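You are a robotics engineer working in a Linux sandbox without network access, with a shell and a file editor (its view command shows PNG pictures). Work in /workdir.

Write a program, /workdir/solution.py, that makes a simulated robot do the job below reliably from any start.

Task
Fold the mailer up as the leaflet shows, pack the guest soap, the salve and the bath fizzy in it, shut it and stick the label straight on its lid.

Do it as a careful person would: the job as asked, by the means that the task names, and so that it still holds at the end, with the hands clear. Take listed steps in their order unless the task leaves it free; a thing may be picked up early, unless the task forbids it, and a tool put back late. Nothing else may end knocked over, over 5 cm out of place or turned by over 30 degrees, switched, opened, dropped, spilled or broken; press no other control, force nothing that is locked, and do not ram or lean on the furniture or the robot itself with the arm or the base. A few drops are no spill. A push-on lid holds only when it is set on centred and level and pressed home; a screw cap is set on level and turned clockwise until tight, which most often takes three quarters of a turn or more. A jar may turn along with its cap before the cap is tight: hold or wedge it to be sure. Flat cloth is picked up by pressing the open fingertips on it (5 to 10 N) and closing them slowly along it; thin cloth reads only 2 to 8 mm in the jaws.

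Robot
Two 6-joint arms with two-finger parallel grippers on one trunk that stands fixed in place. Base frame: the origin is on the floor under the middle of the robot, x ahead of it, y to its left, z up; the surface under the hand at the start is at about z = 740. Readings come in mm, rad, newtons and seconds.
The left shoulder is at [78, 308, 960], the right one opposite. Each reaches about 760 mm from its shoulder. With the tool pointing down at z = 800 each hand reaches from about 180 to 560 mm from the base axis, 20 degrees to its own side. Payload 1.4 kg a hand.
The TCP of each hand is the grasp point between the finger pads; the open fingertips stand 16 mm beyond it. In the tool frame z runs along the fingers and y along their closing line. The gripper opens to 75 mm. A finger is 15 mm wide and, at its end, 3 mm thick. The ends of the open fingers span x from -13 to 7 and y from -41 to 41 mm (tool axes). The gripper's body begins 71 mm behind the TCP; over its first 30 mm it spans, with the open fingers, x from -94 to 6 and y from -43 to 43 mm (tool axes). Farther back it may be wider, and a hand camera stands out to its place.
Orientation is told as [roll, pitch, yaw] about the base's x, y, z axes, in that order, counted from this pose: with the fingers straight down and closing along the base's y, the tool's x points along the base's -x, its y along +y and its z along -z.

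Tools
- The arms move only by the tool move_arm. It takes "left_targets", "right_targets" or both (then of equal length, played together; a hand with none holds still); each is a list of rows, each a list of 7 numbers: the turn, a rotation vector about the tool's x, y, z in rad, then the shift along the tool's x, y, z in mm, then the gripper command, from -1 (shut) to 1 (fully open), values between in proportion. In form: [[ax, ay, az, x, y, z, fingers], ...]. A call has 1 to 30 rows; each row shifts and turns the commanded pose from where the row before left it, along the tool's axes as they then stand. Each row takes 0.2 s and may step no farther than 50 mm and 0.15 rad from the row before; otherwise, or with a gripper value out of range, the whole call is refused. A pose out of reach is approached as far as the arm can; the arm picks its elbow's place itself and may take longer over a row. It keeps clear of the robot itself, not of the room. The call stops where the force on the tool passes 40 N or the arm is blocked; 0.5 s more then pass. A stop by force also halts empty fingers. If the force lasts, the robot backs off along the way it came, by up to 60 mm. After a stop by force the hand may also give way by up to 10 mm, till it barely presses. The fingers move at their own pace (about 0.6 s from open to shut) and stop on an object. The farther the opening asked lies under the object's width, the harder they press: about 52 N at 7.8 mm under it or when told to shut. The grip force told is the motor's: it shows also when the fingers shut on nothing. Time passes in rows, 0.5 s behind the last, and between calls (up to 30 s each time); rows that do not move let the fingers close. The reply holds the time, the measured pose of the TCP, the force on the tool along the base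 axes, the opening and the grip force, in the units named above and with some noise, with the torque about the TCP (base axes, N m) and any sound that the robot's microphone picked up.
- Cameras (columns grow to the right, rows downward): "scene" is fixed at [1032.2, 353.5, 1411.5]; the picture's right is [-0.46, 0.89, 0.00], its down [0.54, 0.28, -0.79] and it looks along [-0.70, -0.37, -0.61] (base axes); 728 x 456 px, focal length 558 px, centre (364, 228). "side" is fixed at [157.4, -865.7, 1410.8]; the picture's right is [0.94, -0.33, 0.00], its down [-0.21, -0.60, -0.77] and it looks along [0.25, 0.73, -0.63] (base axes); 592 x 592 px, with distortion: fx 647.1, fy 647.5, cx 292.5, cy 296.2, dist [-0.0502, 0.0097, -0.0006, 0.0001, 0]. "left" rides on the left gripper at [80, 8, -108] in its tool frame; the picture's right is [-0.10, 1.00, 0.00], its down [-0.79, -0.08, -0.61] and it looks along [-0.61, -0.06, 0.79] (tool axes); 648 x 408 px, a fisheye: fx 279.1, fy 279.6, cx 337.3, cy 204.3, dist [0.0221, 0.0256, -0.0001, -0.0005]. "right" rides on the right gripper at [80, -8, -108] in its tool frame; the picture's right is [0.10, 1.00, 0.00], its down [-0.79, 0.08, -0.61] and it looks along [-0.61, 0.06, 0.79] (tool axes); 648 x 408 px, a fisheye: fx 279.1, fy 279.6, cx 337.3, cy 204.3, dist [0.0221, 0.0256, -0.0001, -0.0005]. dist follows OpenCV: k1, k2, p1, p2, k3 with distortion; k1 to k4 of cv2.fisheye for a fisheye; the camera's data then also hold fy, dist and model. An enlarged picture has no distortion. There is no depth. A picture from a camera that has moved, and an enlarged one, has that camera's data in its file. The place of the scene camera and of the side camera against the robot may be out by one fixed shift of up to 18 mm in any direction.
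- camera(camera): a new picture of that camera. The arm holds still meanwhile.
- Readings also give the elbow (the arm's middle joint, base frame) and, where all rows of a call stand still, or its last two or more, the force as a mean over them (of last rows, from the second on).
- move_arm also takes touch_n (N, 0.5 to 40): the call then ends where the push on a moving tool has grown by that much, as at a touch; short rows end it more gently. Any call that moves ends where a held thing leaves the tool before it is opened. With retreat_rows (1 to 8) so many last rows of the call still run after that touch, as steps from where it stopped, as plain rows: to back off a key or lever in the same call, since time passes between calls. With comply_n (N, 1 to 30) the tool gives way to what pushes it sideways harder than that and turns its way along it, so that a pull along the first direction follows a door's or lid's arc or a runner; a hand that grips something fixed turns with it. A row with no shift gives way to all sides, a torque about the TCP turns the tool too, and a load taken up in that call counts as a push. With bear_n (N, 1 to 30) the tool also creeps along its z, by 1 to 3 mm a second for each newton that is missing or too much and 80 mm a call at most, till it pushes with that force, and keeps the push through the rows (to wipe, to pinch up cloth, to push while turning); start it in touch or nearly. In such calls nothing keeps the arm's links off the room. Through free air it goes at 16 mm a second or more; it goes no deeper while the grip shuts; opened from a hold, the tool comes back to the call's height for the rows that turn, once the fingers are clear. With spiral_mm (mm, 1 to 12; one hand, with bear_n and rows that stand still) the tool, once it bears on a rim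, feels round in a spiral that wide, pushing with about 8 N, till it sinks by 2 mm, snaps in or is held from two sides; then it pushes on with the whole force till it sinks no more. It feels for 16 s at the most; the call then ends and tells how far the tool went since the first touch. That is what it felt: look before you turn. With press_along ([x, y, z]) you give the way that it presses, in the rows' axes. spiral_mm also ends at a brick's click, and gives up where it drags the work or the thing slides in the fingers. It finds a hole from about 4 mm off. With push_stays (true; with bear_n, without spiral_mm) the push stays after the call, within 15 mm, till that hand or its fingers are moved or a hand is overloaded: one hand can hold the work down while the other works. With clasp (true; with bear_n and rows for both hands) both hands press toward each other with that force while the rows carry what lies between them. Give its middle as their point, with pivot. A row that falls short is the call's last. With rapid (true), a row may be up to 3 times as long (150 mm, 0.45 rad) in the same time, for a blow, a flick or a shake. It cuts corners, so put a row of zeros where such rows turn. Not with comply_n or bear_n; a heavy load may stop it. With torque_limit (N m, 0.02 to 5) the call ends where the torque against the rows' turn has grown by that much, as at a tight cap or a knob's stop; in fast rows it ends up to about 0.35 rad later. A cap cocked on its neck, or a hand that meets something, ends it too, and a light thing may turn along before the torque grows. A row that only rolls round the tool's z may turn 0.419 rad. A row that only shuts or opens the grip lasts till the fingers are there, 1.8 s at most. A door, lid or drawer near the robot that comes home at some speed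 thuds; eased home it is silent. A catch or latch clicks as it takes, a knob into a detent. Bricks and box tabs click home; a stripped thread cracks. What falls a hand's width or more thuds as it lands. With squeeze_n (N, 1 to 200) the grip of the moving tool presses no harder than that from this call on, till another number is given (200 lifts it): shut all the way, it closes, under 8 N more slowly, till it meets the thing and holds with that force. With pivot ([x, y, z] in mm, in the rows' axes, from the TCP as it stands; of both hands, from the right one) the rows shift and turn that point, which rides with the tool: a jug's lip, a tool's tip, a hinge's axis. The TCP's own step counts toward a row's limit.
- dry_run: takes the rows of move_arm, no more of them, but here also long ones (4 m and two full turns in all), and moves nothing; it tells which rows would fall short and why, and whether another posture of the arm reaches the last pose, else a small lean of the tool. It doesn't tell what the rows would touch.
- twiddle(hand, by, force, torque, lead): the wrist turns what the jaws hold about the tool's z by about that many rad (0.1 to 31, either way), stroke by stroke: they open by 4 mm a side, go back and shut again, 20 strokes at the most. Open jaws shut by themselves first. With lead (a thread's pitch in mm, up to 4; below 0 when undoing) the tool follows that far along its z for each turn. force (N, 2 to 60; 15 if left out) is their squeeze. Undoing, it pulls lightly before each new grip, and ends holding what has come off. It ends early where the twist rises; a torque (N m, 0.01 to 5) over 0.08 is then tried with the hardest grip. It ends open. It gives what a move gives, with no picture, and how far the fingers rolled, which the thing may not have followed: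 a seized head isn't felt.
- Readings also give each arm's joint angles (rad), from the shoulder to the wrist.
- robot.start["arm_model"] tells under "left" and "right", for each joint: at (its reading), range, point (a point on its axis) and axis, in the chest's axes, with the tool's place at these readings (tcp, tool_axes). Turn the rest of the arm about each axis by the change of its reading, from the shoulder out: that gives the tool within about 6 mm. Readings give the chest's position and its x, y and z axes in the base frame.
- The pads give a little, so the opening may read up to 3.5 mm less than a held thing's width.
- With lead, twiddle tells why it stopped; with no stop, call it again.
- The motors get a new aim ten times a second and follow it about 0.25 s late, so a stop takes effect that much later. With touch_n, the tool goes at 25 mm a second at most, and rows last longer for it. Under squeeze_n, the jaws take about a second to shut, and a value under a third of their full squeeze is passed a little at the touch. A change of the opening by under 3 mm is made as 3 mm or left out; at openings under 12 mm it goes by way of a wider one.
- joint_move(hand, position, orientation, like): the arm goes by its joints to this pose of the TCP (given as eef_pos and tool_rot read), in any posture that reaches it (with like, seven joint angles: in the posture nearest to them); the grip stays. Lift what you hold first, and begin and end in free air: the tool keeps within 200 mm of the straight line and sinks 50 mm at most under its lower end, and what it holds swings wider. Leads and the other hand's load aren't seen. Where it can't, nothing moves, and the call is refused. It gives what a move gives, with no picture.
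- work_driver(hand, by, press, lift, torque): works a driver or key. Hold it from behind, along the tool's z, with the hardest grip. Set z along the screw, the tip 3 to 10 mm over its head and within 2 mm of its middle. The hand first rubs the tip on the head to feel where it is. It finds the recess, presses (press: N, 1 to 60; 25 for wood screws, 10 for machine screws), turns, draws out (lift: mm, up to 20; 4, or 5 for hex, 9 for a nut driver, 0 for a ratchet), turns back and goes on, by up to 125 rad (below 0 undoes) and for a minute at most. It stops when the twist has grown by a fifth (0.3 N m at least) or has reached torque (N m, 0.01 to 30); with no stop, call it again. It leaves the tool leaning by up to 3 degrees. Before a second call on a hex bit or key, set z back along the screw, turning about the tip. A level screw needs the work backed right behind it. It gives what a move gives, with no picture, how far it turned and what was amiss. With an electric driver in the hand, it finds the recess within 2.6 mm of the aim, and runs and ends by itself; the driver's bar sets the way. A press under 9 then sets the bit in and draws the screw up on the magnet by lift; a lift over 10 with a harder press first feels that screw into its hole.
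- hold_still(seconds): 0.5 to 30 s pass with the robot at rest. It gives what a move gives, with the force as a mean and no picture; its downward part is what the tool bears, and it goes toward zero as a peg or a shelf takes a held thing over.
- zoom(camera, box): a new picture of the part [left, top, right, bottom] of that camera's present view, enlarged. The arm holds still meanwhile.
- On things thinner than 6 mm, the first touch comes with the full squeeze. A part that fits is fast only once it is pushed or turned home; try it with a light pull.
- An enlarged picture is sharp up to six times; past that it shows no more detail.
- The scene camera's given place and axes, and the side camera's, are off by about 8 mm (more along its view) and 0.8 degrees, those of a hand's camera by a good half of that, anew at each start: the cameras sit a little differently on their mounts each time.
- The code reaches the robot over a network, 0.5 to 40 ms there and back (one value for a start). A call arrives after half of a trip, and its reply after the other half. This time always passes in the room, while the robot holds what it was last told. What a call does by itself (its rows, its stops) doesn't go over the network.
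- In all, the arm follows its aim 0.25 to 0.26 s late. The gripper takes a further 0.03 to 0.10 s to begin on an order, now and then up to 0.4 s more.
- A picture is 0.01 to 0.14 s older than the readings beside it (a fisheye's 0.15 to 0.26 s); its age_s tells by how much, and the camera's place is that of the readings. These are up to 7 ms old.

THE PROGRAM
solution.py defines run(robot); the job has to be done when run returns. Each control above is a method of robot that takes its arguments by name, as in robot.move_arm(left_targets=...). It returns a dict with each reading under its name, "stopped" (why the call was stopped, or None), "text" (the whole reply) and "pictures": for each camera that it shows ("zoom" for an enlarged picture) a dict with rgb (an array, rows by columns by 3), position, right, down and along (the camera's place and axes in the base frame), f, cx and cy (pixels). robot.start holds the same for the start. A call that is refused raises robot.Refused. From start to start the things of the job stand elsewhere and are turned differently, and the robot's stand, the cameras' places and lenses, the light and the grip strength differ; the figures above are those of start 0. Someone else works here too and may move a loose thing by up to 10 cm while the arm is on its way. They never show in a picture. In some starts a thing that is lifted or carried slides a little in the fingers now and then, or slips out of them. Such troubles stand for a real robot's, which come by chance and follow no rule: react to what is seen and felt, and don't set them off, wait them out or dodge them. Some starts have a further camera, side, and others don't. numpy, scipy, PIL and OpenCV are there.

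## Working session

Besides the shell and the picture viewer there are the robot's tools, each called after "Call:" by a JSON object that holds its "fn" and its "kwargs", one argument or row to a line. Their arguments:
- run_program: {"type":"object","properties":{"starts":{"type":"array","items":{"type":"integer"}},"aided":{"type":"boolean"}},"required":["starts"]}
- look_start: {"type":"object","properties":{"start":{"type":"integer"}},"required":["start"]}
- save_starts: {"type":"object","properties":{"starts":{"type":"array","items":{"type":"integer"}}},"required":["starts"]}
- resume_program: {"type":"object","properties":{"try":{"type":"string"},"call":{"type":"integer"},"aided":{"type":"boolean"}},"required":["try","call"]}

Start 0 reads:
clock: 0.0
left_eef_pos: [287.9, 421.6, 997.7]
left_tool_rot: [0.009, 0.0, 0.003]
left_contact_force: [-0.1, -0.2, -0.8]
left_ft_torque: [0.04, 0.0, 0.0]
left_finger_gap: 75.0
left_grip_force: 0.0
left_joint angles: [-0.417, 0.096, 0.0, 1.655, 1.389, 1.578, -0.414]
left_elbow: [101.0, 318.1, 1222.9]
right_eef_pos: [336.1, -205.1, 956.9]
right_tool_rot: [0.004, 0.005, 0.003]
right_contact_force: [-0.6, -0.1, -0.1]
right_ft_torque: [0.03, -0.05, 0.0]
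right_finger_gap: 75.0
right_grip_force: 0.0
right_joint angles: [0.286, 0.243, 0.0, 1.644, 1.258, 1.566, 0.283]
right_elbow: [140.1, -275.9, 1216.2]
chest position: [-0.0, 0.0, 960.1]
chest axes: [[1.0, 0.0, 0.0], [0.0, 1.0, 0.0], [0.0, 0.0, 1.0]]
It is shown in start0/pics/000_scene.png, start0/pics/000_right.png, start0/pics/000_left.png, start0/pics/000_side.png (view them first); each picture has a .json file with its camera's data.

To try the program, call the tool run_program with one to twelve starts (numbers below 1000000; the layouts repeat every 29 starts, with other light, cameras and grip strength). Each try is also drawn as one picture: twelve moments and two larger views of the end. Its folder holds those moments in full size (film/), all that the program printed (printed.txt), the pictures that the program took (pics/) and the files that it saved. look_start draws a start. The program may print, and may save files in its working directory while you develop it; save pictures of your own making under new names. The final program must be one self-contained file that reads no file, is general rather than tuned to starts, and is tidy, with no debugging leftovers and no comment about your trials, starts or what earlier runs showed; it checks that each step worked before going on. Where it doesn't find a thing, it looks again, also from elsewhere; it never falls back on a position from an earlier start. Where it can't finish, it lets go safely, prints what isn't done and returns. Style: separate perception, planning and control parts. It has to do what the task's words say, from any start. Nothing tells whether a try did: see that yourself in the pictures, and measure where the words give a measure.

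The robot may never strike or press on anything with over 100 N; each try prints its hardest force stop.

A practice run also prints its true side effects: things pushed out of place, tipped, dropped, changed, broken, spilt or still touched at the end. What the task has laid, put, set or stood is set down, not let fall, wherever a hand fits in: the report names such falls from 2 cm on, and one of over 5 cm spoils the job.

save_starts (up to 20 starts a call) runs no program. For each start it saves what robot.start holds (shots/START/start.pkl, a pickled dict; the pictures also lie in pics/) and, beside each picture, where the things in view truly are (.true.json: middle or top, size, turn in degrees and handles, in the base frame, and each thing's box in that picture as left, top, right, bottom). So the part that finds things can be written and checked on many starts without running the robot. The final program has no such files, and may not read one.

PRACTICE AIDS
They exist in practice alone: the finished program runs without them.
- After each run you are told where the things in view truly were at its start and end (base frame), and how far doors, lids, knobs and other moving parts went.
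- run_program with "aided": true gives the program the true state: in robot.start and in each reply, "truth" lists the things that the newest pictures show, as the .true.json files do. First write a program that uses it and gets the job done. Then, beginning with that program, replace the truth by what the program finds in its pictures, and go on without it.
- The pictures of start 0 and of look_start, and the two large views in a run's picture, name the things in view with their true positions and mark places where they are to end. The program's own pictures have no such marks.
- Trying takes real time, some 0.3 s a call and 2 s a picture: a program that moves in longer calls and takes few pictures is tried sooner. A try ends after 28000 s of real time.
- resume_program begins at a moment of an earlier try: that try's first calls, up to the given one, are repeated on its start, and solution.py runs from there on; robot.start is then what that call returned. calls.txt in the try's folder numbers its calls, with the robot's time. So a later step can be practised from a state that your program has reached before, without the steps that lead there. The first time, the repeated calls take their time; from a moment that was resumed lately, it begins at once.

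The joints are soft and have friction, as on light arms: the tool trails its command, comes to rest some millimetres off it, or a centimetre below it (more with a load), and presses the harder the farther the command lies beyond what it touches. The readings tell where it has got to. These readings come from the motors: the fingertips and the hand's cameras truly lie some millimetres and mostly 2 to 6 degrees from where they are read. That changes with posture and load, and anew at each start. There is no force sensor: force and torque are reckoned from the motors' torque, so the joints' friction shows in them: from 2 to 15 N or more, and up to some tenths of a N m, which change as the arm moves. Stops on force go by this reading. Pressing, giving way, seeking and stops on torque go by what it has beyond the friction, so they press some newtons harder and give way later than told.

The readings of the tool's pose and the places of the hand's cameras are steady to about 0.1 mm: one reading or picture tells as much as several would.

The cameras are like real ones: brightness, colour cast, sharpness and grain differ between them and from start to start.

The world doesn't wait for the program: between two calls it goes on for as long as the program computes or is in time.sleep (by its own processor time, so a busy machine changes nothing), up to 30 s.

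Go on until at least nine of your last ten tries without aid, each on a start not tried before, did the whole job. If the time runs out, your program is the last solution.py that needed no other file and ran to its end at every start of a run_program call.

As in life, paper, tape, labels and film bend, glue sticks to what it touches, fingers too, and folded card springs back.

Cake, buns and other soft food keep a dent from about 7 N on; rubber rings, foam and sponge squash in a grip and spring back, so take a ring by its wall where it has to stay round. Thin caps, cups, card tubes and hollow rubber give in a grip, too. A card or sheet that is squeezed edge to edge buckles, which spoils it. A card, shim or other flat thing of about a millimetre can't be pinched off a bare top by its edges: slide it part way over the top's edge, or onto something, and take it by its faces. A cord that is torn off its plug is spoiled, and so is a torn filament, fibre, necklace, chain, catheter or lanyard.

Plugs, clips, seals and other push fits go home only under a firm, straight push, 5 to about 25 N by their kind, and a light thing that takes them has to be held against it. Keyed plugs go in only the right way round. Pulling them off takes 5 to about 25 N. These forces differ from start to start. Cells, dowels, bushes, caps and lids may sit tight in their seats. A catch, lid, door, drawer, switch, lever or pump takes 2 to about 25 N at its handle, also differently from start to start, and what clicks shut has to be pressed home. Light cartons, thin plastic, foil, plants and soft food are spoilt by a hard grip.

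```bash
cd /workdir; ls -laR . | head -50; cat start0/pics/*.json; nproc; free -g
```

```text
.:
total 16
drwxr-xr-x  4 agent agent 4096 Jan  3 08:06 .
drwxr-xr-x 22 root  root  4096 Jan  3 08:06 ..
drwxr-xr-x  2 agent agent 4096 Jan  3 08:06 pics
drwxr-xr-x  3 agent agent 4096 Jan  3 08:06 start0

./pics:
total 8
drwxr-xr-x 2 agent agent 4096 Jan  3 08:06 .
drwxr-xr-x 4 agent agent 4096 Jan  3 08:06 ..

./start0:
total 12
drwxr-xr-x 3 agent agent 4096 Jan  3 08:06 .
drwxr-xr-x 4 agent agent 4096 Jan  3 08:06 ..
drwxr-xr-x 2 agent agent 4096 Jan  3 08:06 pics

./start0/pics:
total 1736
drwxr-xr-x 2 agent agent   4096 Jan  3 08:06 .
drwxr-xr-x 3 agent agent   4096 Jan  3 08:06 ..
-rw-r--r-- 1 agent agent    273 Jan  1  1970 000_left.json
-rw-r--r-- 1 agent agent 367289 Jan  1  1970 000_left.png
-rw-r--r-- 1 agent agent    271 Jan  1  1970 000_right.json
-rw-r--r-- 1 agent agent 394636 Jan  1  1970 000_right.png
-rw-r--r-- 1 agent agent    196 Jan  1  1970 000_scene.json
-rw-r--r-- 1 agent agent 469077 Jan  1  1970 000_scene.png
-rw-r--r-- 1 agent agent    274 Jan  1  1970 000_side.json
-rw-r--r-- 1 agent agent 515835 Jan  1  1970 000_side.png
{"position": [207.1, 427.8, 1105.7], "right": [0.094, 0.9955, 0.0065], "down": [0.7873, -0.0784, 0.6116], "along": [0.6094, -0.0523, -0.7912], "f": 279.1, "cx": 337.3, "cy": 204.3, "fy": 279.6, "dist": [0.0221, 0.0256, -0.0001, -0.0005], "model": "fisheye", "age_s": 0.179}{"position": [257.9, -214.0, 1066.3], "right": [-0.1018, 0.9948, 0.0017], "down": [0.79, 0.0798, 0.6078], "along": [0.6045, 0.0632, -0.794], "f": 279.1, "cx": 337.3, "cy": 204.3, "fy": 279.6, "dist": [0.0221, 0.0256, -0.0001, -0.0005], "model": "fisheye", "age_s": 0.198}{"position": [1032.2, 353.5, 1411.5], "right": [-0.461, 0.8874, 0.0], "down": [0.5408, 0.2809, -0.7928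], "along": [-0.7036, -0.3655, -0.6094], "f": 558.2, "cx": 364.0, "cy": 228.0, "age_s": 0.076}{"position": [157.4, -865.7, 1410.8], "right": [0.9444, -0.3288, 0.0], "down": [-0.2082, -0.598, -0.774], "along": [0.2545, 0.7309, -0.6332], "f": 647.1, "cx": 292.5, "cy": 296.2, "fy": 647.5, "dist": [-0.0502, 0.0097, -0.0006, 0.0001, 0], "model": "radial", "age_s": 0.053}2
               total        used        free      shared  buff/cache   available
Mem:               3           0           3           0           0           3
Swap:              0           0           0
```

View /workdir/start0/pics/000_scene.png

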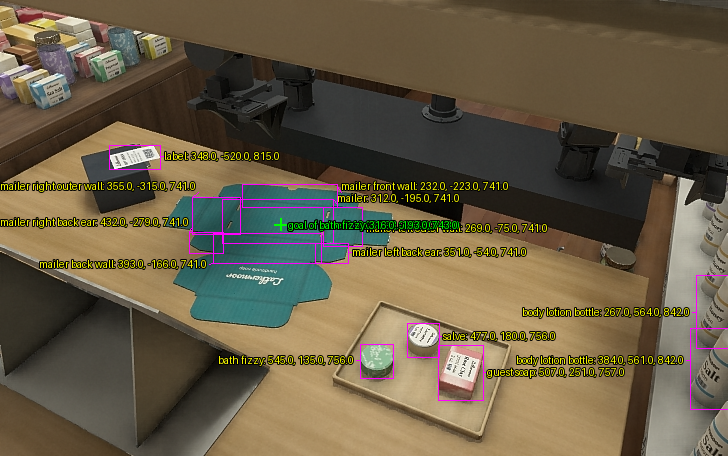

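View /workdir/start0/pics/000_right.png

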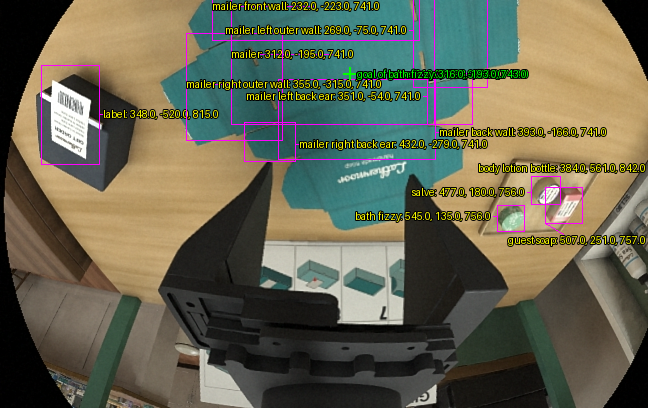

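View /workdir/start0/pics/000_left.png

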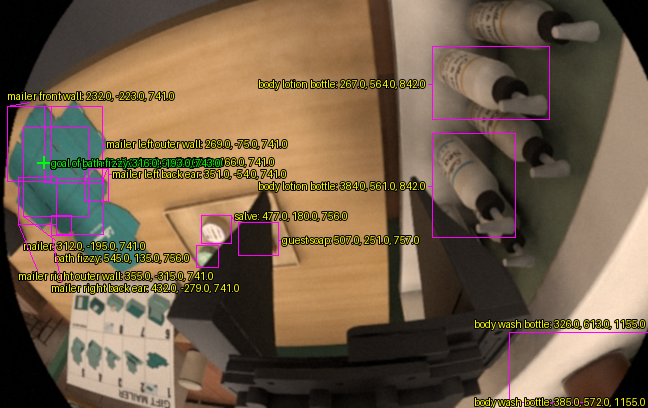

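View /workdir/start0/pics/000_side.png

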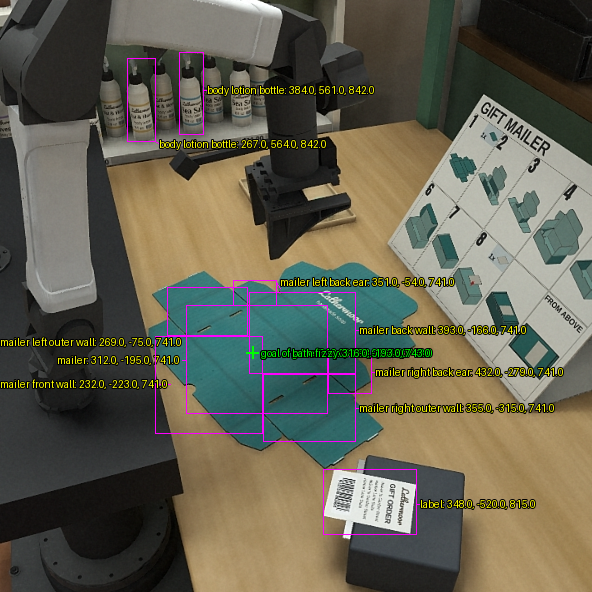

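```bash
cd /workdir; cat > solution.py <<'EOF'
import numpy as np
def run(robot):
    s = robot.start
    for k,v in s.items():
        if k not in ('pictures',): print(k, ':', v)
    r = robot.zoom(camera='side', box=[380,90,592,400])
    print(r['text'])
    r = robot.zoom(camera='side', box=[430,100,530,220])
    r = robot.zoom(camera='side', box=[490,150,592,300])
    r = robot.zoom(camera='side', box=[390,180,500,320])
    r = robot.zoom(camera='side', box=[460,240,592,400])
    r = robot.zoom(camera='side', box=[140,240,430,480])
    r = robot.zoom(camera='side', box=[310,440,470,592])
    r = robot.zoom(camera='scene', box=[160,170,400,335])
    r = robot.zoom(camera='scene', box=[70,130,180,220])
    r = robot.zoom(camera='scene', box=[320,290,520,450])
EOF
```

```text
(no output)
```

Call:
{"fn": "run_program", "kwargs": {
  "starts": [0],
  "aided": true
}}

```text
start 0: the program ran to its end; ended at 0 s after 10 calls; force stops 0; side effects: none; picture: runs/001_start0/film.png
truly, at the start (base frame, mm): mailer middle [312.0, -195.0, 741.0], turned -70.0 degrees; guest soap middle [507.0, 251.0, 757.0], turned 5.0 degrees; mailer inside top [316.0, -193.0, 743.0], turned -70.0 degrees; salve middle [477.0, 180.0, 756.0], turned -3.0 degrees; bath fizzy middle [545.0, 135.0, 756.0], turned -178.0 degrees; label middle [348.0, -520.0, 815.0], turned -123.0 degrees; mailer back wall middle [393.0, -166.0, 741.0], turned to -0.0 degrees (shut 90.0, open 0.0); body lotion bottle middle [267.0, 564.0, 842.0], turned 1.0 degrees; body wash bottle middle [385.0, 572.0, 1155.0], turned 0.0 degrees; mailer front wall middle [232.0, -223.0, 741.0], turned to 0.0 degrees (shut 90.0, open 0.0); mailer right outer wall middle [355.0, -315.0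, 741.0], turned to -0.0 degrees (shut 90.0, open 0.0); body lotion bottle middle [384.0, 561.0, 842.0], turned -2.0 degrees; body wash bottle middle [326.0, 613.0, 1155.0], turned 7.0 degrees; mailer right back ear middle [432.0, -279.0, 741.0], turned to 0.0 degrees (shut 90.0, open 0.0); mailer left outer wall middle [269.0, -75.0, 741.0], turned to -0.0 degrees (shut 90.0, open 0.0); mailer left back ear middle [351.0, -54.0, 741.0], turned to 0.0 degrees (shut 90.0, open 0.0)
truly, at the end (base frame, mm): mailer middle [312.0, -195.0, 741.0], turned -70.0 degrees; guest soap middle [507.0, 251.0, 757.0], turned 5.0 degrees; mailer inside top [316.0, -193.0, 743.0], turned -70.0 degrees; salve middle [477.0, 180.0, 756.0], turned -3.0 degrees; bath fizzy middle [545.0, 135.0, 756.0], turned -178.0 degrees; label middle [348.0, -520.0, 815.0], turned -123.0 degrees; mailer back wall middle [393.0, -166.0, 741.0], turned to -0.0 degrees (shut 90.0, open 0.0); body lotion bottle middle [267.0, 564.0, 842.0], turned 1.0 degrees; body wash bottle middle [385.0, 572.0, 1155.0], turned 0.0 degrees; mailer front wall middle [232.0, -223.0, 741.0], turned to 0.0 degrees (shut 90.0, open 0.0); mailer right outer wall middle [355.0, -315.0, 741.0], turned to -0.0 degrees (shut 90.0, open 0.0); body lotion bottle middle [384.0, 561.0, 842.0], turned -2.0 degrees; body wash bottle middle [326.0, 613.0, 1155.0], turned 7.0 degrees; mailer right back ear middle [432.0, -279.0, 741.0], turned to 0.0 degrees (shut 90.0, open 0.0); mailer left outer wall middle [269.0, -75.0, 741.0], turned to -0.0 degrees (shut 90.0, open 0.0); mailer left back ear middle [351.0, -54.0, 741.0], turned to 0.0 degrees (shut 90.0, open 0.0)
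truly, parts that move: mailer back wall turns from 90 (shut) to 0 (open) degrees: -0 at the start, -0 to -0 on the way, -0 at the end; mailer front wall turns from 90 (shut) to 0 (open) degrees: 0 at the start, 0 to 0 on the way, 0 at the end; mailer right outer wall turns from 90 (shut) to 0 (open) degrees: -0 at the start, -0 to -0 on the way, -0 at the end; mailer right back ear turns from 90 (shut) to 0 (open) degrees: 0 at the start, 0 to 0 on the way, 0 at the end; mailer left outer wall turns from 90 (shut) to 0 (open) degrees: -0 at the start, -0 to -0 on the way, -0 at the end; mailer left back ear turns from 90 (shut) to 0 (open) degrees: 0 at the start, 0 to 0 on the way, 0 at the end
now': -0.0, 'shut_open': [90.0, 0.0]}, {'name': 'body lotion bottle', 'centre': [384.0, 561.0, 842.0], 'size': [46.0, 59.0, 183.0], 'yaw': -2.0, 'tilt': 0, 'foot_top_z': [750.0, 933.0]}, {'name': 'body wash bottle', 'centre': [326.0, 613.0, 1155.0], 'size': [46.0, 46.0, 170.0], 'yaw': 7.0, 'tilt': 0, 'foot_top_z': [1070.0, 1240.0]}, {'name': 'mailer right back ear', 'centre': [432.0, -279.0, 741.0], 'handles': [[434.0, -299.0, 741.0]], 'moves': 'turns', 'axis': [-0.94, -0.34, 0.0], 'pivot': [425.0, -255.0, 741.0], 'now': 0.0, 'shut_open': [90.0, 0.0]}, {'name': 'mailer left outer wall', 'centre': [269.0, -75.0, 741.0], 'moves': 'turns', 'axis': [0.94, 0.34, 0.0], 'pivot': [279.0, -102.0, 741.0], 'now': -0.0, 'shut_open': [90.0, 0.0]}, {'name': 'mailer left back ear', 'centre': [351.0, -54.0, 741.0], 'handles': [[341.0, -36.0, 741.0]], 'moves': 'turns', 'axis': [0.94, 0.34, 0.0], 'pivot': [362.0, -76.0, 741.0], 'now': 0.0, 'shut_open': [90.0, 0.0]}]
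arm_model : {'left': {'at': [-0.41678, 0.09617, 0.0, 1.65405, 1.38841, 1.57848, -0.41347], 'range': [[-2.58309, 3.01942], [-1.53589, 2.05949], [0.0, 0.0], [0.03491, 3.05433], [-1.53589, 1.53589], [0.03491, 3.10669], [-2.05949, 2.05949]], 'point': [[60.0, 300.0, -40.9], [78.3, 308.1, 0.0], [78.3, 308.1, 0.0], [101.5, 318.3, 262.8], [331.7, 420.3, 278.1], [368.0, 436.4, 204.2], [331.9, 420.7, 168.8]], 'axis': [[0.0, 0.0, -1.0], [-0.4049, 0.9144, 0.0], [0.0, 0.0, 0.0], [-0.4049, 0.9144, 0.0], [-0.4049, 0.9144, 0.0], [0.9144, 0.4049, 0.0029], [0.0004, -0.0081, 1.0]], 'slides': [False, False, False, False, False, False, False], 'tcp': [287.8, 421.6, 37.8], 'tool_axes': [[-1.0, -0.0034, 0.0004], [-0.0034, 1.0, 0.0081], [-0.0004, 0.0081, -1.0]]}, 'right': {'at': [0.28676, 0.24295, 0.0, 1.64462, 1.25891, 1.56643, 0.28274], 'range': [[-2.58309, 3.01942], [-1.53589, 2.05949], [0.0, 0.0], [0.03491, 3.05433], [-1.53589, 1.53589], [0.03491, 3.10669], [-2.05949, 2.05949]], 'point': [[60.0, -300.0, -40.9], [79.2, -294.3, 0.0], [79.2, -294.3, 0.0], [140.1, -276.4, 256.2], [381.3, -205.2, 236.9], [418.9, -194.2, 162.8], [380.8, -205.2, 127.7]], 'axis': [[0.0, 0.0, 1.0], [-0.2829, 0.9592, 0.0], [0.0, 0.0, 0.0], [-0.2829, 0.9592, 0.0], [-0.2829, 0.9592, 0.0], [-0.9591, -0.2829, 0.0049], [-0.006, 0.0028, -1.0]], 'slides': [False, False, False, False, False, False, False], 'tcp': [336.0, -205.0, -3.1], 'tool_axes': [[-1.0, -0.004, 0.006], [-0.004, 1.0, 0.0028], [-0.006, 0.0028, -1.0]]}}
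1.88 times; it has an f, cx and cy of its own
```

Call:
{"fn": "save_starts", "kwargs": {
  "starts": [0,1,2,3,4,5,6,7,8,9,10,11,12,13,14,15,16,17,18,19]
}}

```text
shots/0: start.pkl, pics/000_scene.true.json, pics/000_right.true.json, pics/000_left.true.json, pics/000_side.true.json
shots/1: start.pkl, pics/000_scene.true.json, pics/000_right.true.json, pics/000_left.true.json, pics/000_side.true.json
shots/2: start.pkl, pics/000_scene.true.json, pics/000_right.true.json, pics/000_left.true.json, pics/000_side.true.json
shots/3: start.pkl, pics/000_scene.true.json, pics/000_right.true.json, pics/000_left.true.json, pics/000_side.true.json
shots/4: start.pkl, pics/000_scene.true.json, pics/000_right.true.json, pics/000_left.true.json, pics/000_side.true.json
shots/5: start.pkl, pics/000_scene.true.json, pics/000_right.true.json, pics/000_left.true.json, pics/000_side.true.json
shots/6: start.pkl, pics/000_scene.true.json, pics/000_right.true.json, pics/000_left.true.json, pics/000_side.true.json
shots/7: start.pkl, pics/000_scene.true.json, pics/000_right.true.json, pics/000_left.true.json, pics/000_side.true.json
shots/8: start.pkl, pics/000_scene.true.json, pics/000_right.true.json, pics/000_left.true.json, pics/000_side.true.json
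shots/9: start.pkl, pics/000_scene.true.json, pics/000_right.true.json, pics/000_left.true.json, pics/000_side.true.json
shots/10: start.pkl, pics/000_scene.true.json, pics/000_right.true.json, pics/000_left.true.json, pics/000_side.true.json
shots/11: start.pkl, pics/000_scene.true.json, pics/000_right.true.json, pics/000_left.true.json, pics/000_side.true.json
shots/12: start.pkl, pics/000_scene.true.json, pics/000_right.true.json, pics/000_left.true.json, pics/000_side.true.json
shots/13: start.pkl, pics/000_scene.true.json, pics/000_right.true.json, pics/000_left.true.json, pics/000_side.true.json
shots/14: start.pkl, pics/000_scene.true.json, pics/000_right.true.json, pics/000_left.true.json, pics/000_side.true.json
shots/15: start.pkl, pics/000_scene.true.json, pics/000_right.true.json, pics/000_left.true.json, pics/000_side.true.json
shots/16: start.pkl, pics/000_scene.true.json, pics/000_right.true.json, pics/000_left.true.json, pics/000_side.true.json
shots/17: start.pkl, pics/000_scene.true.json, pics/000_right.true.json, pics/000_left.true.json, pics/000_side.true.json
shots/18: start.pkl, pics/000_scene.true.json, pics/000_right.true.json, pics/000_left.true.json, pics/000_side.true.json
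shots/19: start.pkl, pics/000_scene.true.json, pics/000_right.true.json, pics/000_left.true.json, pics/000_side.true.json
```

```bash
cd /workdir; ls -R runs/001_start0 shots/0; cat runs/001_start0/printed.txt; cat runs/001_start0/calls.txt; cat shots/0/pics/000_side.true.json
```

```text
runs/001_start0:
calls.txt
film
film.png
pics
printed.txt
solution.py

runs/001_start0/film:
00_0s.png
01_0s.png
02_0s.png
03_0s.png
04_0s.png
05_0s.png
06_0s.png
07_0s.png
08_0s.png
09_0s.png
10_0s.png
11_0s.png

runs/001_start0/pics:
000_left.json
000_left.png
000_right.json
000_right.png
000_scene.json
000_scene.png
000_side.json
000_side.png
001_zoom.json
001_zoom.png
002_zoom.json
002_zoom.png
003_zoom.json
003_zoom.png
004_zoom.json
004_zoom.png
005_zoom.json
005_zoom.png
006_zoom.json
006_zoom.png
007_zoom.json
007_zoom.png
008_zoom.json
008_zoom.png
009_zoom.json
009_zoom.png
010_zoom.json
010_zoom.png

shots/0:
pics
start.pkl

shots/0/pics:
000_left.json
000_left.png
000_left.true.json
000_right.json
000_right.png
000_right.true.json
000_scene.json
000_scene.png
000_scene.true.json
000_side.json
000_side.png
000_side.true.json
stopped : None
text : clock: 0.0
left_eef_pos: [287.9, 421.6, 997.7]
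left_tool_rot: [0.009, 0.0, 0.003]
left_contact_force: [-0.1, -0.2, -0.8]
left_ft_torque: [0.04, 0.0, 0.0]
left_finger_gap: 75.0
left_grip_force: 0.0
left_joint angles: [-0.417, 0.096, 0.0, 1.655, 1.389, 1.578, -0.414]
left_elbow: [101.0, 318.1, 1222.9]
right_eef_pos: [336.1, -205.1, 956.9]
right_tool_rot: [0.004, 0.005, 0.003]
right_contact_force: [-0.6, -0.1, -0.1]
right_ft_torque: [0.03, -0.05, 0.0]
right_finger_gap: 75.0
right_grip_force: 0.0
right_joint angles: [0.286, 0.243, 0.0, 1.644, 1.258, 1.566, 0.283]
right_elbow: [140.1, -275.9, 1216.2]
chest position: [-0.0, 0.0, 960.1]
chest axes: [[1.0, 0.0, 0.0], [0.0, 1.0, 0.0], [0.0, 0.0, 1.0]]
clock : 0.0
left_eef_pos : [287.9, 421.6, 997.7]
left_tool_rot : [0.009, 0.0, 0.003]
left_contact_force : [-0.1, -0.2, -0.8]
left_ft_torque : [0.04, 0.0, 0.0]
left_finger_gap : 75.0
left_grip_force : 0.0
left_joint angles : [-0.417, 0.096, 0.0, 1.655, 1.389, 1.578, -0.414]
left_elbow : [101.0, 318.1, 1222.9]
right_eef_pos : [336.1, -205.1, 956.9]
right_tool_rot : [0.004, 0.005, 0.003]
right_contact_force : [-0.6, -0.1, -0.1]
right_ft_torque : [0.03, -0.05, 0.0]
right_finger_gap : 75.0
right_grip_force : 0.0
right_joint angles : [0.286, 0.243, 0.0, 1.644, 1.258, 1.566, 0.283]
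right_elbow : [140.1, -275.9, 1216.2]
chest position : [-0.0, 0.0, 960.1]
chest axes : [[1.0, 0.0, 0.0], [0.0, 1.0, 0.0], [0.0, 0.0, 1.0]]
truth : [{'name': 'mailer', 'centre': [312.0, -195.0, 741.0], 'size': [196.0, 113.0, 3.0], 'yaw': -70.0, 'tilt': 0, 'foot_top_z': [740.0, 743.0]}, {'name': 'guest soap', 'centre': [507.0, 251.0, 757.0], 'size': [70.0, 48.0, 24.0], 'yaw': 5.0, 'tilt': 0, 'foot_top_z': [745.0, 769.0]}, {'name': 'mailer inside', 'top': [316.0, -193.0, 743.0], 'size': [152.0, 86.0], 'yaw': -70.0}, {'name': 'salve', 'centre': [477.0, 180.0, 756.0], 'size': [48.0, 48.0, 22.0], 'yaw': -3.0, 'tilt': 0, 'foot_top_z': [745.0, 767.0]}, {'name': 'bath fizzy', 'centre': [545.0, 135.0, 756.0], 'size': [48.0, 48.0, 22.0], 'yaw': -178.0, 'tilt': 0, 'foot_top_z': [745.0, 767.0]}, {'name': 'label', 'centre': [348.0, -520.0, 815.0], 'size': [60.0, 90.0, 0.0], 'yaw': -123.0, 'tilt': 0, 'foot_top_z': [814.0, 816.0]}, {'name': 'mailer back wall', 'centre': [393.0, -166.0, 741.0], 'moves': 'turns', 'axis': [0.34, -0.94, 0.0], 'pivot': [365.0, -176.0, 741.0], 'now': -0.0, 'shut_open': [90.0, 0.0]}, {'name': 'body lotion bottle', 'centre': [267.0, 564.0, 842.0], 'size': [46.0, 59.0, 183.0], 'yaw': 1.0, 'tilt': 0, 'foot_top_z': [750.0, 933.0]}, {'name': 'body wash bottle', 'centre': [385.0, 572.0, 1155.0], 'size': [46.0, 46.0, 170.0], 'yaw': 0.0, 'tilt': 0, 'foot_top_z': [1070.0, 1240.0]}, {'name': 'mailer front wall', 'centre': [232.0, -223.0, 741.0], 'moves': 'turns', 'axis': [-0.34, 0.94, 0.0], 'pivot': [259.0, -214.0, 741.0], 'now': 0.0, 'shut_open': [90.0, 0.0]}, {'name': 'mailer right outer wall', 'centre': [355.0, -315.0, 741.0], 'moves': 'turns', 'axis': [-0.94, -0.34, 0.0], 'pivot': [345.0, -287.0, 741.0], 'now': -0.0, 'shut_open': [90.0, 0.0]}, {'name': 'body lotion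 bottle', 'centre': [384.0, 561.0, 842.0], 'size': [46.0, 59.0, 183.0], 'yaw': -2.0, 'tilt': 0, 'foot_top_z': [750.0, 933.0]}, {'name': 'body wash bottle', 'centre': [326.0, 613.0, 1155.0], 'size': [46.0, 46.0, 170.0], 'yaw': 7.0, 'tilt': 0, 'foot_top_z': [1070.0, 1240.0]}, {'name': 'mailer right back ear', 'centre': [432.0, -279.0, 741.0], 'handles': [[434.0, -299.0, 741.0]], 'moves': 'turns', 'axis': [-0.94, -0.34, 0.0], 'pivot': [425.0, -255.0, 741.0], 'now': 0.0, 'shut_open': [90.0, 0.0]}, {'name': 'mailer left outer wall', 'centre': [269.0, -75.0, 741.0], 'moves': 'turns', 'axis': [0.94, 0.34, 0.0], 'pivot': [279.0, -102.0, 741.0], 'now': -0.0, 'shut_open': [90.0, 0.0]}, {'name': 'mailer left back ear', 'centre': [351.0, -54.0, 741.0], 'handles': [[341.0, -36.0, 741.0]], 'moves': 'turns', 'axis': [0.94, 0.34, 0.0], 'pivot': [362.0, -76.0, 741.0], 'now': 0.0, 'shut_open': [90.0, 0.0]}]
arm_model : {'left': {'at': [-0.41678, 0.09617, 0.0, 1.65405, 1.38841, 1.57848, -0.41347], 'range': [[-2.58309, 3.01942], [-1.53589, 2.05949], [0.0, 0.0], [0.03491, 3.05433], [-1.53589, 1.53589], [0.03491, 3.10669], [-2.05949, 2.05949]], 'point': [[60.0, 300.0, -40.9], [78.3, 308.1, 0.0], [78.3, 308.1, 0.0], [101.5, 318.3, 262.8], [331.7, 420.3, 278.1], [368.0, 436.4, 204.2], [331.9, 420.7, 168.8]], 'axis': [[0.0, 0.0, -1.0], [-0.4049, 0.9144, 0.0], [0.0, 0.0, 0.0], [-0.4049, 0.9144, 0.0], [-0.4049, 0.9144, 0.0], [0.9144, 0.4049, 0.0029], [0.0004, -0.0081, 1.0]], 'slides': [False, False, False, False, False, False, False], 'tcp': [287.8, 421.6, 37.8], 'tool_axes': [[-1.0, -0.0034, 0.0004], [-0.0034, 1.0, 0.0081], [-0.0004, 0.0081, -1.0]]}, 'right': {'at': [0.28676, 0.24295, 0.0, 1.64462, 1.25891, 1.56643, 0.28274], 'range': [[-2.58309, 3.01942], [-1.53589, 2.05949], [0.0, 0.0], [0.03491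, 3.05433], [-1.53589, 1.53589], [0.03491, 3.10669], [-2.05949, 2.05949]], 'point': [[60.0, -300.0, -40.9], [79.2, -294.3, 0.0], [79.2, -294.3, 0.0], [140.1, -276.4, 256.2], [381.3, -205.2, 236.9], [418.9, -194.2, 162.8], [380.8, -205.2, 127.7]], 'axis': [[0.0, 0.0, 1.0], [-0.2829, 0.9592, 0.0], [0.0, 0.0, 0.0], [-0.2829, 0.9592, 0.0], [-0.2829, 0.9592, 0.0], [-0.9591, -0.2829, 0.0049], [-0.006, 0.0028, -1.0]], 'slides': [False, False, False, False, False, False, False], 'tcp': [336.0, -205.0, -3.1], 'tool_axes': [[-1.0, -0.004, 0.006], [-0.004, 1.0, 0.0028], [-0.006, 0.0028, -1.0]]}}
1.88 times; it has an f, cx and cy of its own
1 0.0 s zoom
2 0.1 s zoom
3 0.1 s zoom
4 0.1 s zoom
5 0.1 s zoom
6 0.1 s zoom
7 0.1 s zoom
8 0.2 s zoom
9 0.2 s zoom
10 0.2 s zoom
{"time_s": 0.0, "things": [{"name": "mailer", "centre": [312.0, -195.0, 741.0], "size": [196.0, 113.0, 3.0], "yaw": -70.0, "tilt": 0, "foot_top_z": [740.0, 743.0], "box": [186, 305, 327, 413]}, {"name": "guest soap", "centre": [507.0, 251.0, 757.0], "size": [70.0, 48.0, 24.0], "yaw": 5.0, "tilt": 0, "foot_top_z": [745.0, 769.0]}, {"name": "mailer inside", "top": [316.0, -193.0, 743.0], "size": [152.0, 86.0], "yaw": -70.0}, {"name": "salve", "centre": [477.0, 180.0, 756.0], "size": [48.0, 48.0, 22.0], "yaw": -3.0, "tilt": 0, "foot_top_z": [745.0, 767.0]}, {"name": "bath fizzy", "centre": [545.0, 135.0, 756.0], "size": [48.0, 48.0, 22.0], "yaw": -178.0, "tilt": 0, "foot_top_z": [745.0, 767.0]}, {"name": "label", "centre": [348.0, -520.0, 815.0], "size": [60.0, 90.0, 0.0], "yaw": -123.0, "tilt": 0, "foot_top_z": [814.0, 816.0], "box": [323, 469, 416, 534]}, {"name": "mailer back wall", "centre": [393.0, -166.0, 741.0], "moves": "turns", "axis": [0.34, -0.94, 0.0], "pivot": [365.0, -176.0, 741.0], "now": -0.0, "shut_open":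 [90.0, 0.0], "box": [249, 292, 355, 373]}, {"name": "body lotion bottle", "centre": [267.0, 564.0, 842.0], "size": [46.0, 59.0, 183.0], "yaw": 1.0, "tilt": 0, "foot_top_z": [750.0, 933.0], "box": [127, 58, 155, 141]}, {"name": "body wash bottle", "centre": [385.0, 572.0, 1155.0], "size": [46.0, 46.0, 170.0], "yaw": 0.0, "tilt": 0, "foot_top_z": [1070.0, 1240.0]}, {"name": "mailer front wall", "centre": [232.0, -223.0, 741.0], "moves": "turns", "axis": [-0.34, 0.94, 0.0], "pivot": [259.0, -214.0, 741.0], "now": 0.0, "shut_open": [90.0, 0.0], "box": [155, 336, 262, 433]}, {"name": "mailer right outer wall", "centre": [355.0, -315.0, 741.0], "moves": "turns", "axis": [-0.94, -0.34, 0.0], "pivot": [345.0, -287.0, 741.0], "now": -0.0, "shut_open": [90.0, 0.0], "box": [263, 374, 355, 441]}, {"name": "body lotion bottle", "centre": [384.0, 561.0, 842.0], "size": [46.0, 59.0, 183.0], "yaw": -2.0, "tilt": 0, "foot_top_z": [750.0, 933.0], "box": [179, 52, 203, 134]}, {"name": "body wash bottle", "centre": [326.0, 613.0, 1155.0], "size": [46.0, 46.0, 170.0], "yaw": 7.0, "tilt": 0, "foot_top_z": [1070.0, 1240.0]}, {"name": "mailer right back ear", "centre": [432.0, -279.0, 741.0], "handles": [[434.0, -299.0, 741.0]], "moves": "turns", "axis": [-0.94, -0.34, 0.0], "pivot": [425.0, -255.0, 741.0], "now": 0.0, "shut_open": [90.0, 0.0], "box": [328, 356, 371, 393]}, {"name": "mailer left outer wall", "centre": [269.0, -75.0, 741.0], "moves": "turns", "axis": [0.94, 0.34, 0.0], "pivot": [279.0, -102.0, 741.0], "now": -0.0, "shut_open": [90.0, 0.0], "box": [167, 287, 247, 335]}, {"name": "mailer left back ear", "centre": [351.0, -54.0, 741.0], "handles": [[341.0, -36.0, 741.0]], "moves": "turns", "axis": [0.94, 0.34, 0.0], "pivot": [362.0, -76.0, 741.0], "now": 0.0, "shut_open": [90.0, 0.0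], "box": [233, 280, 276, 305]}]}
```

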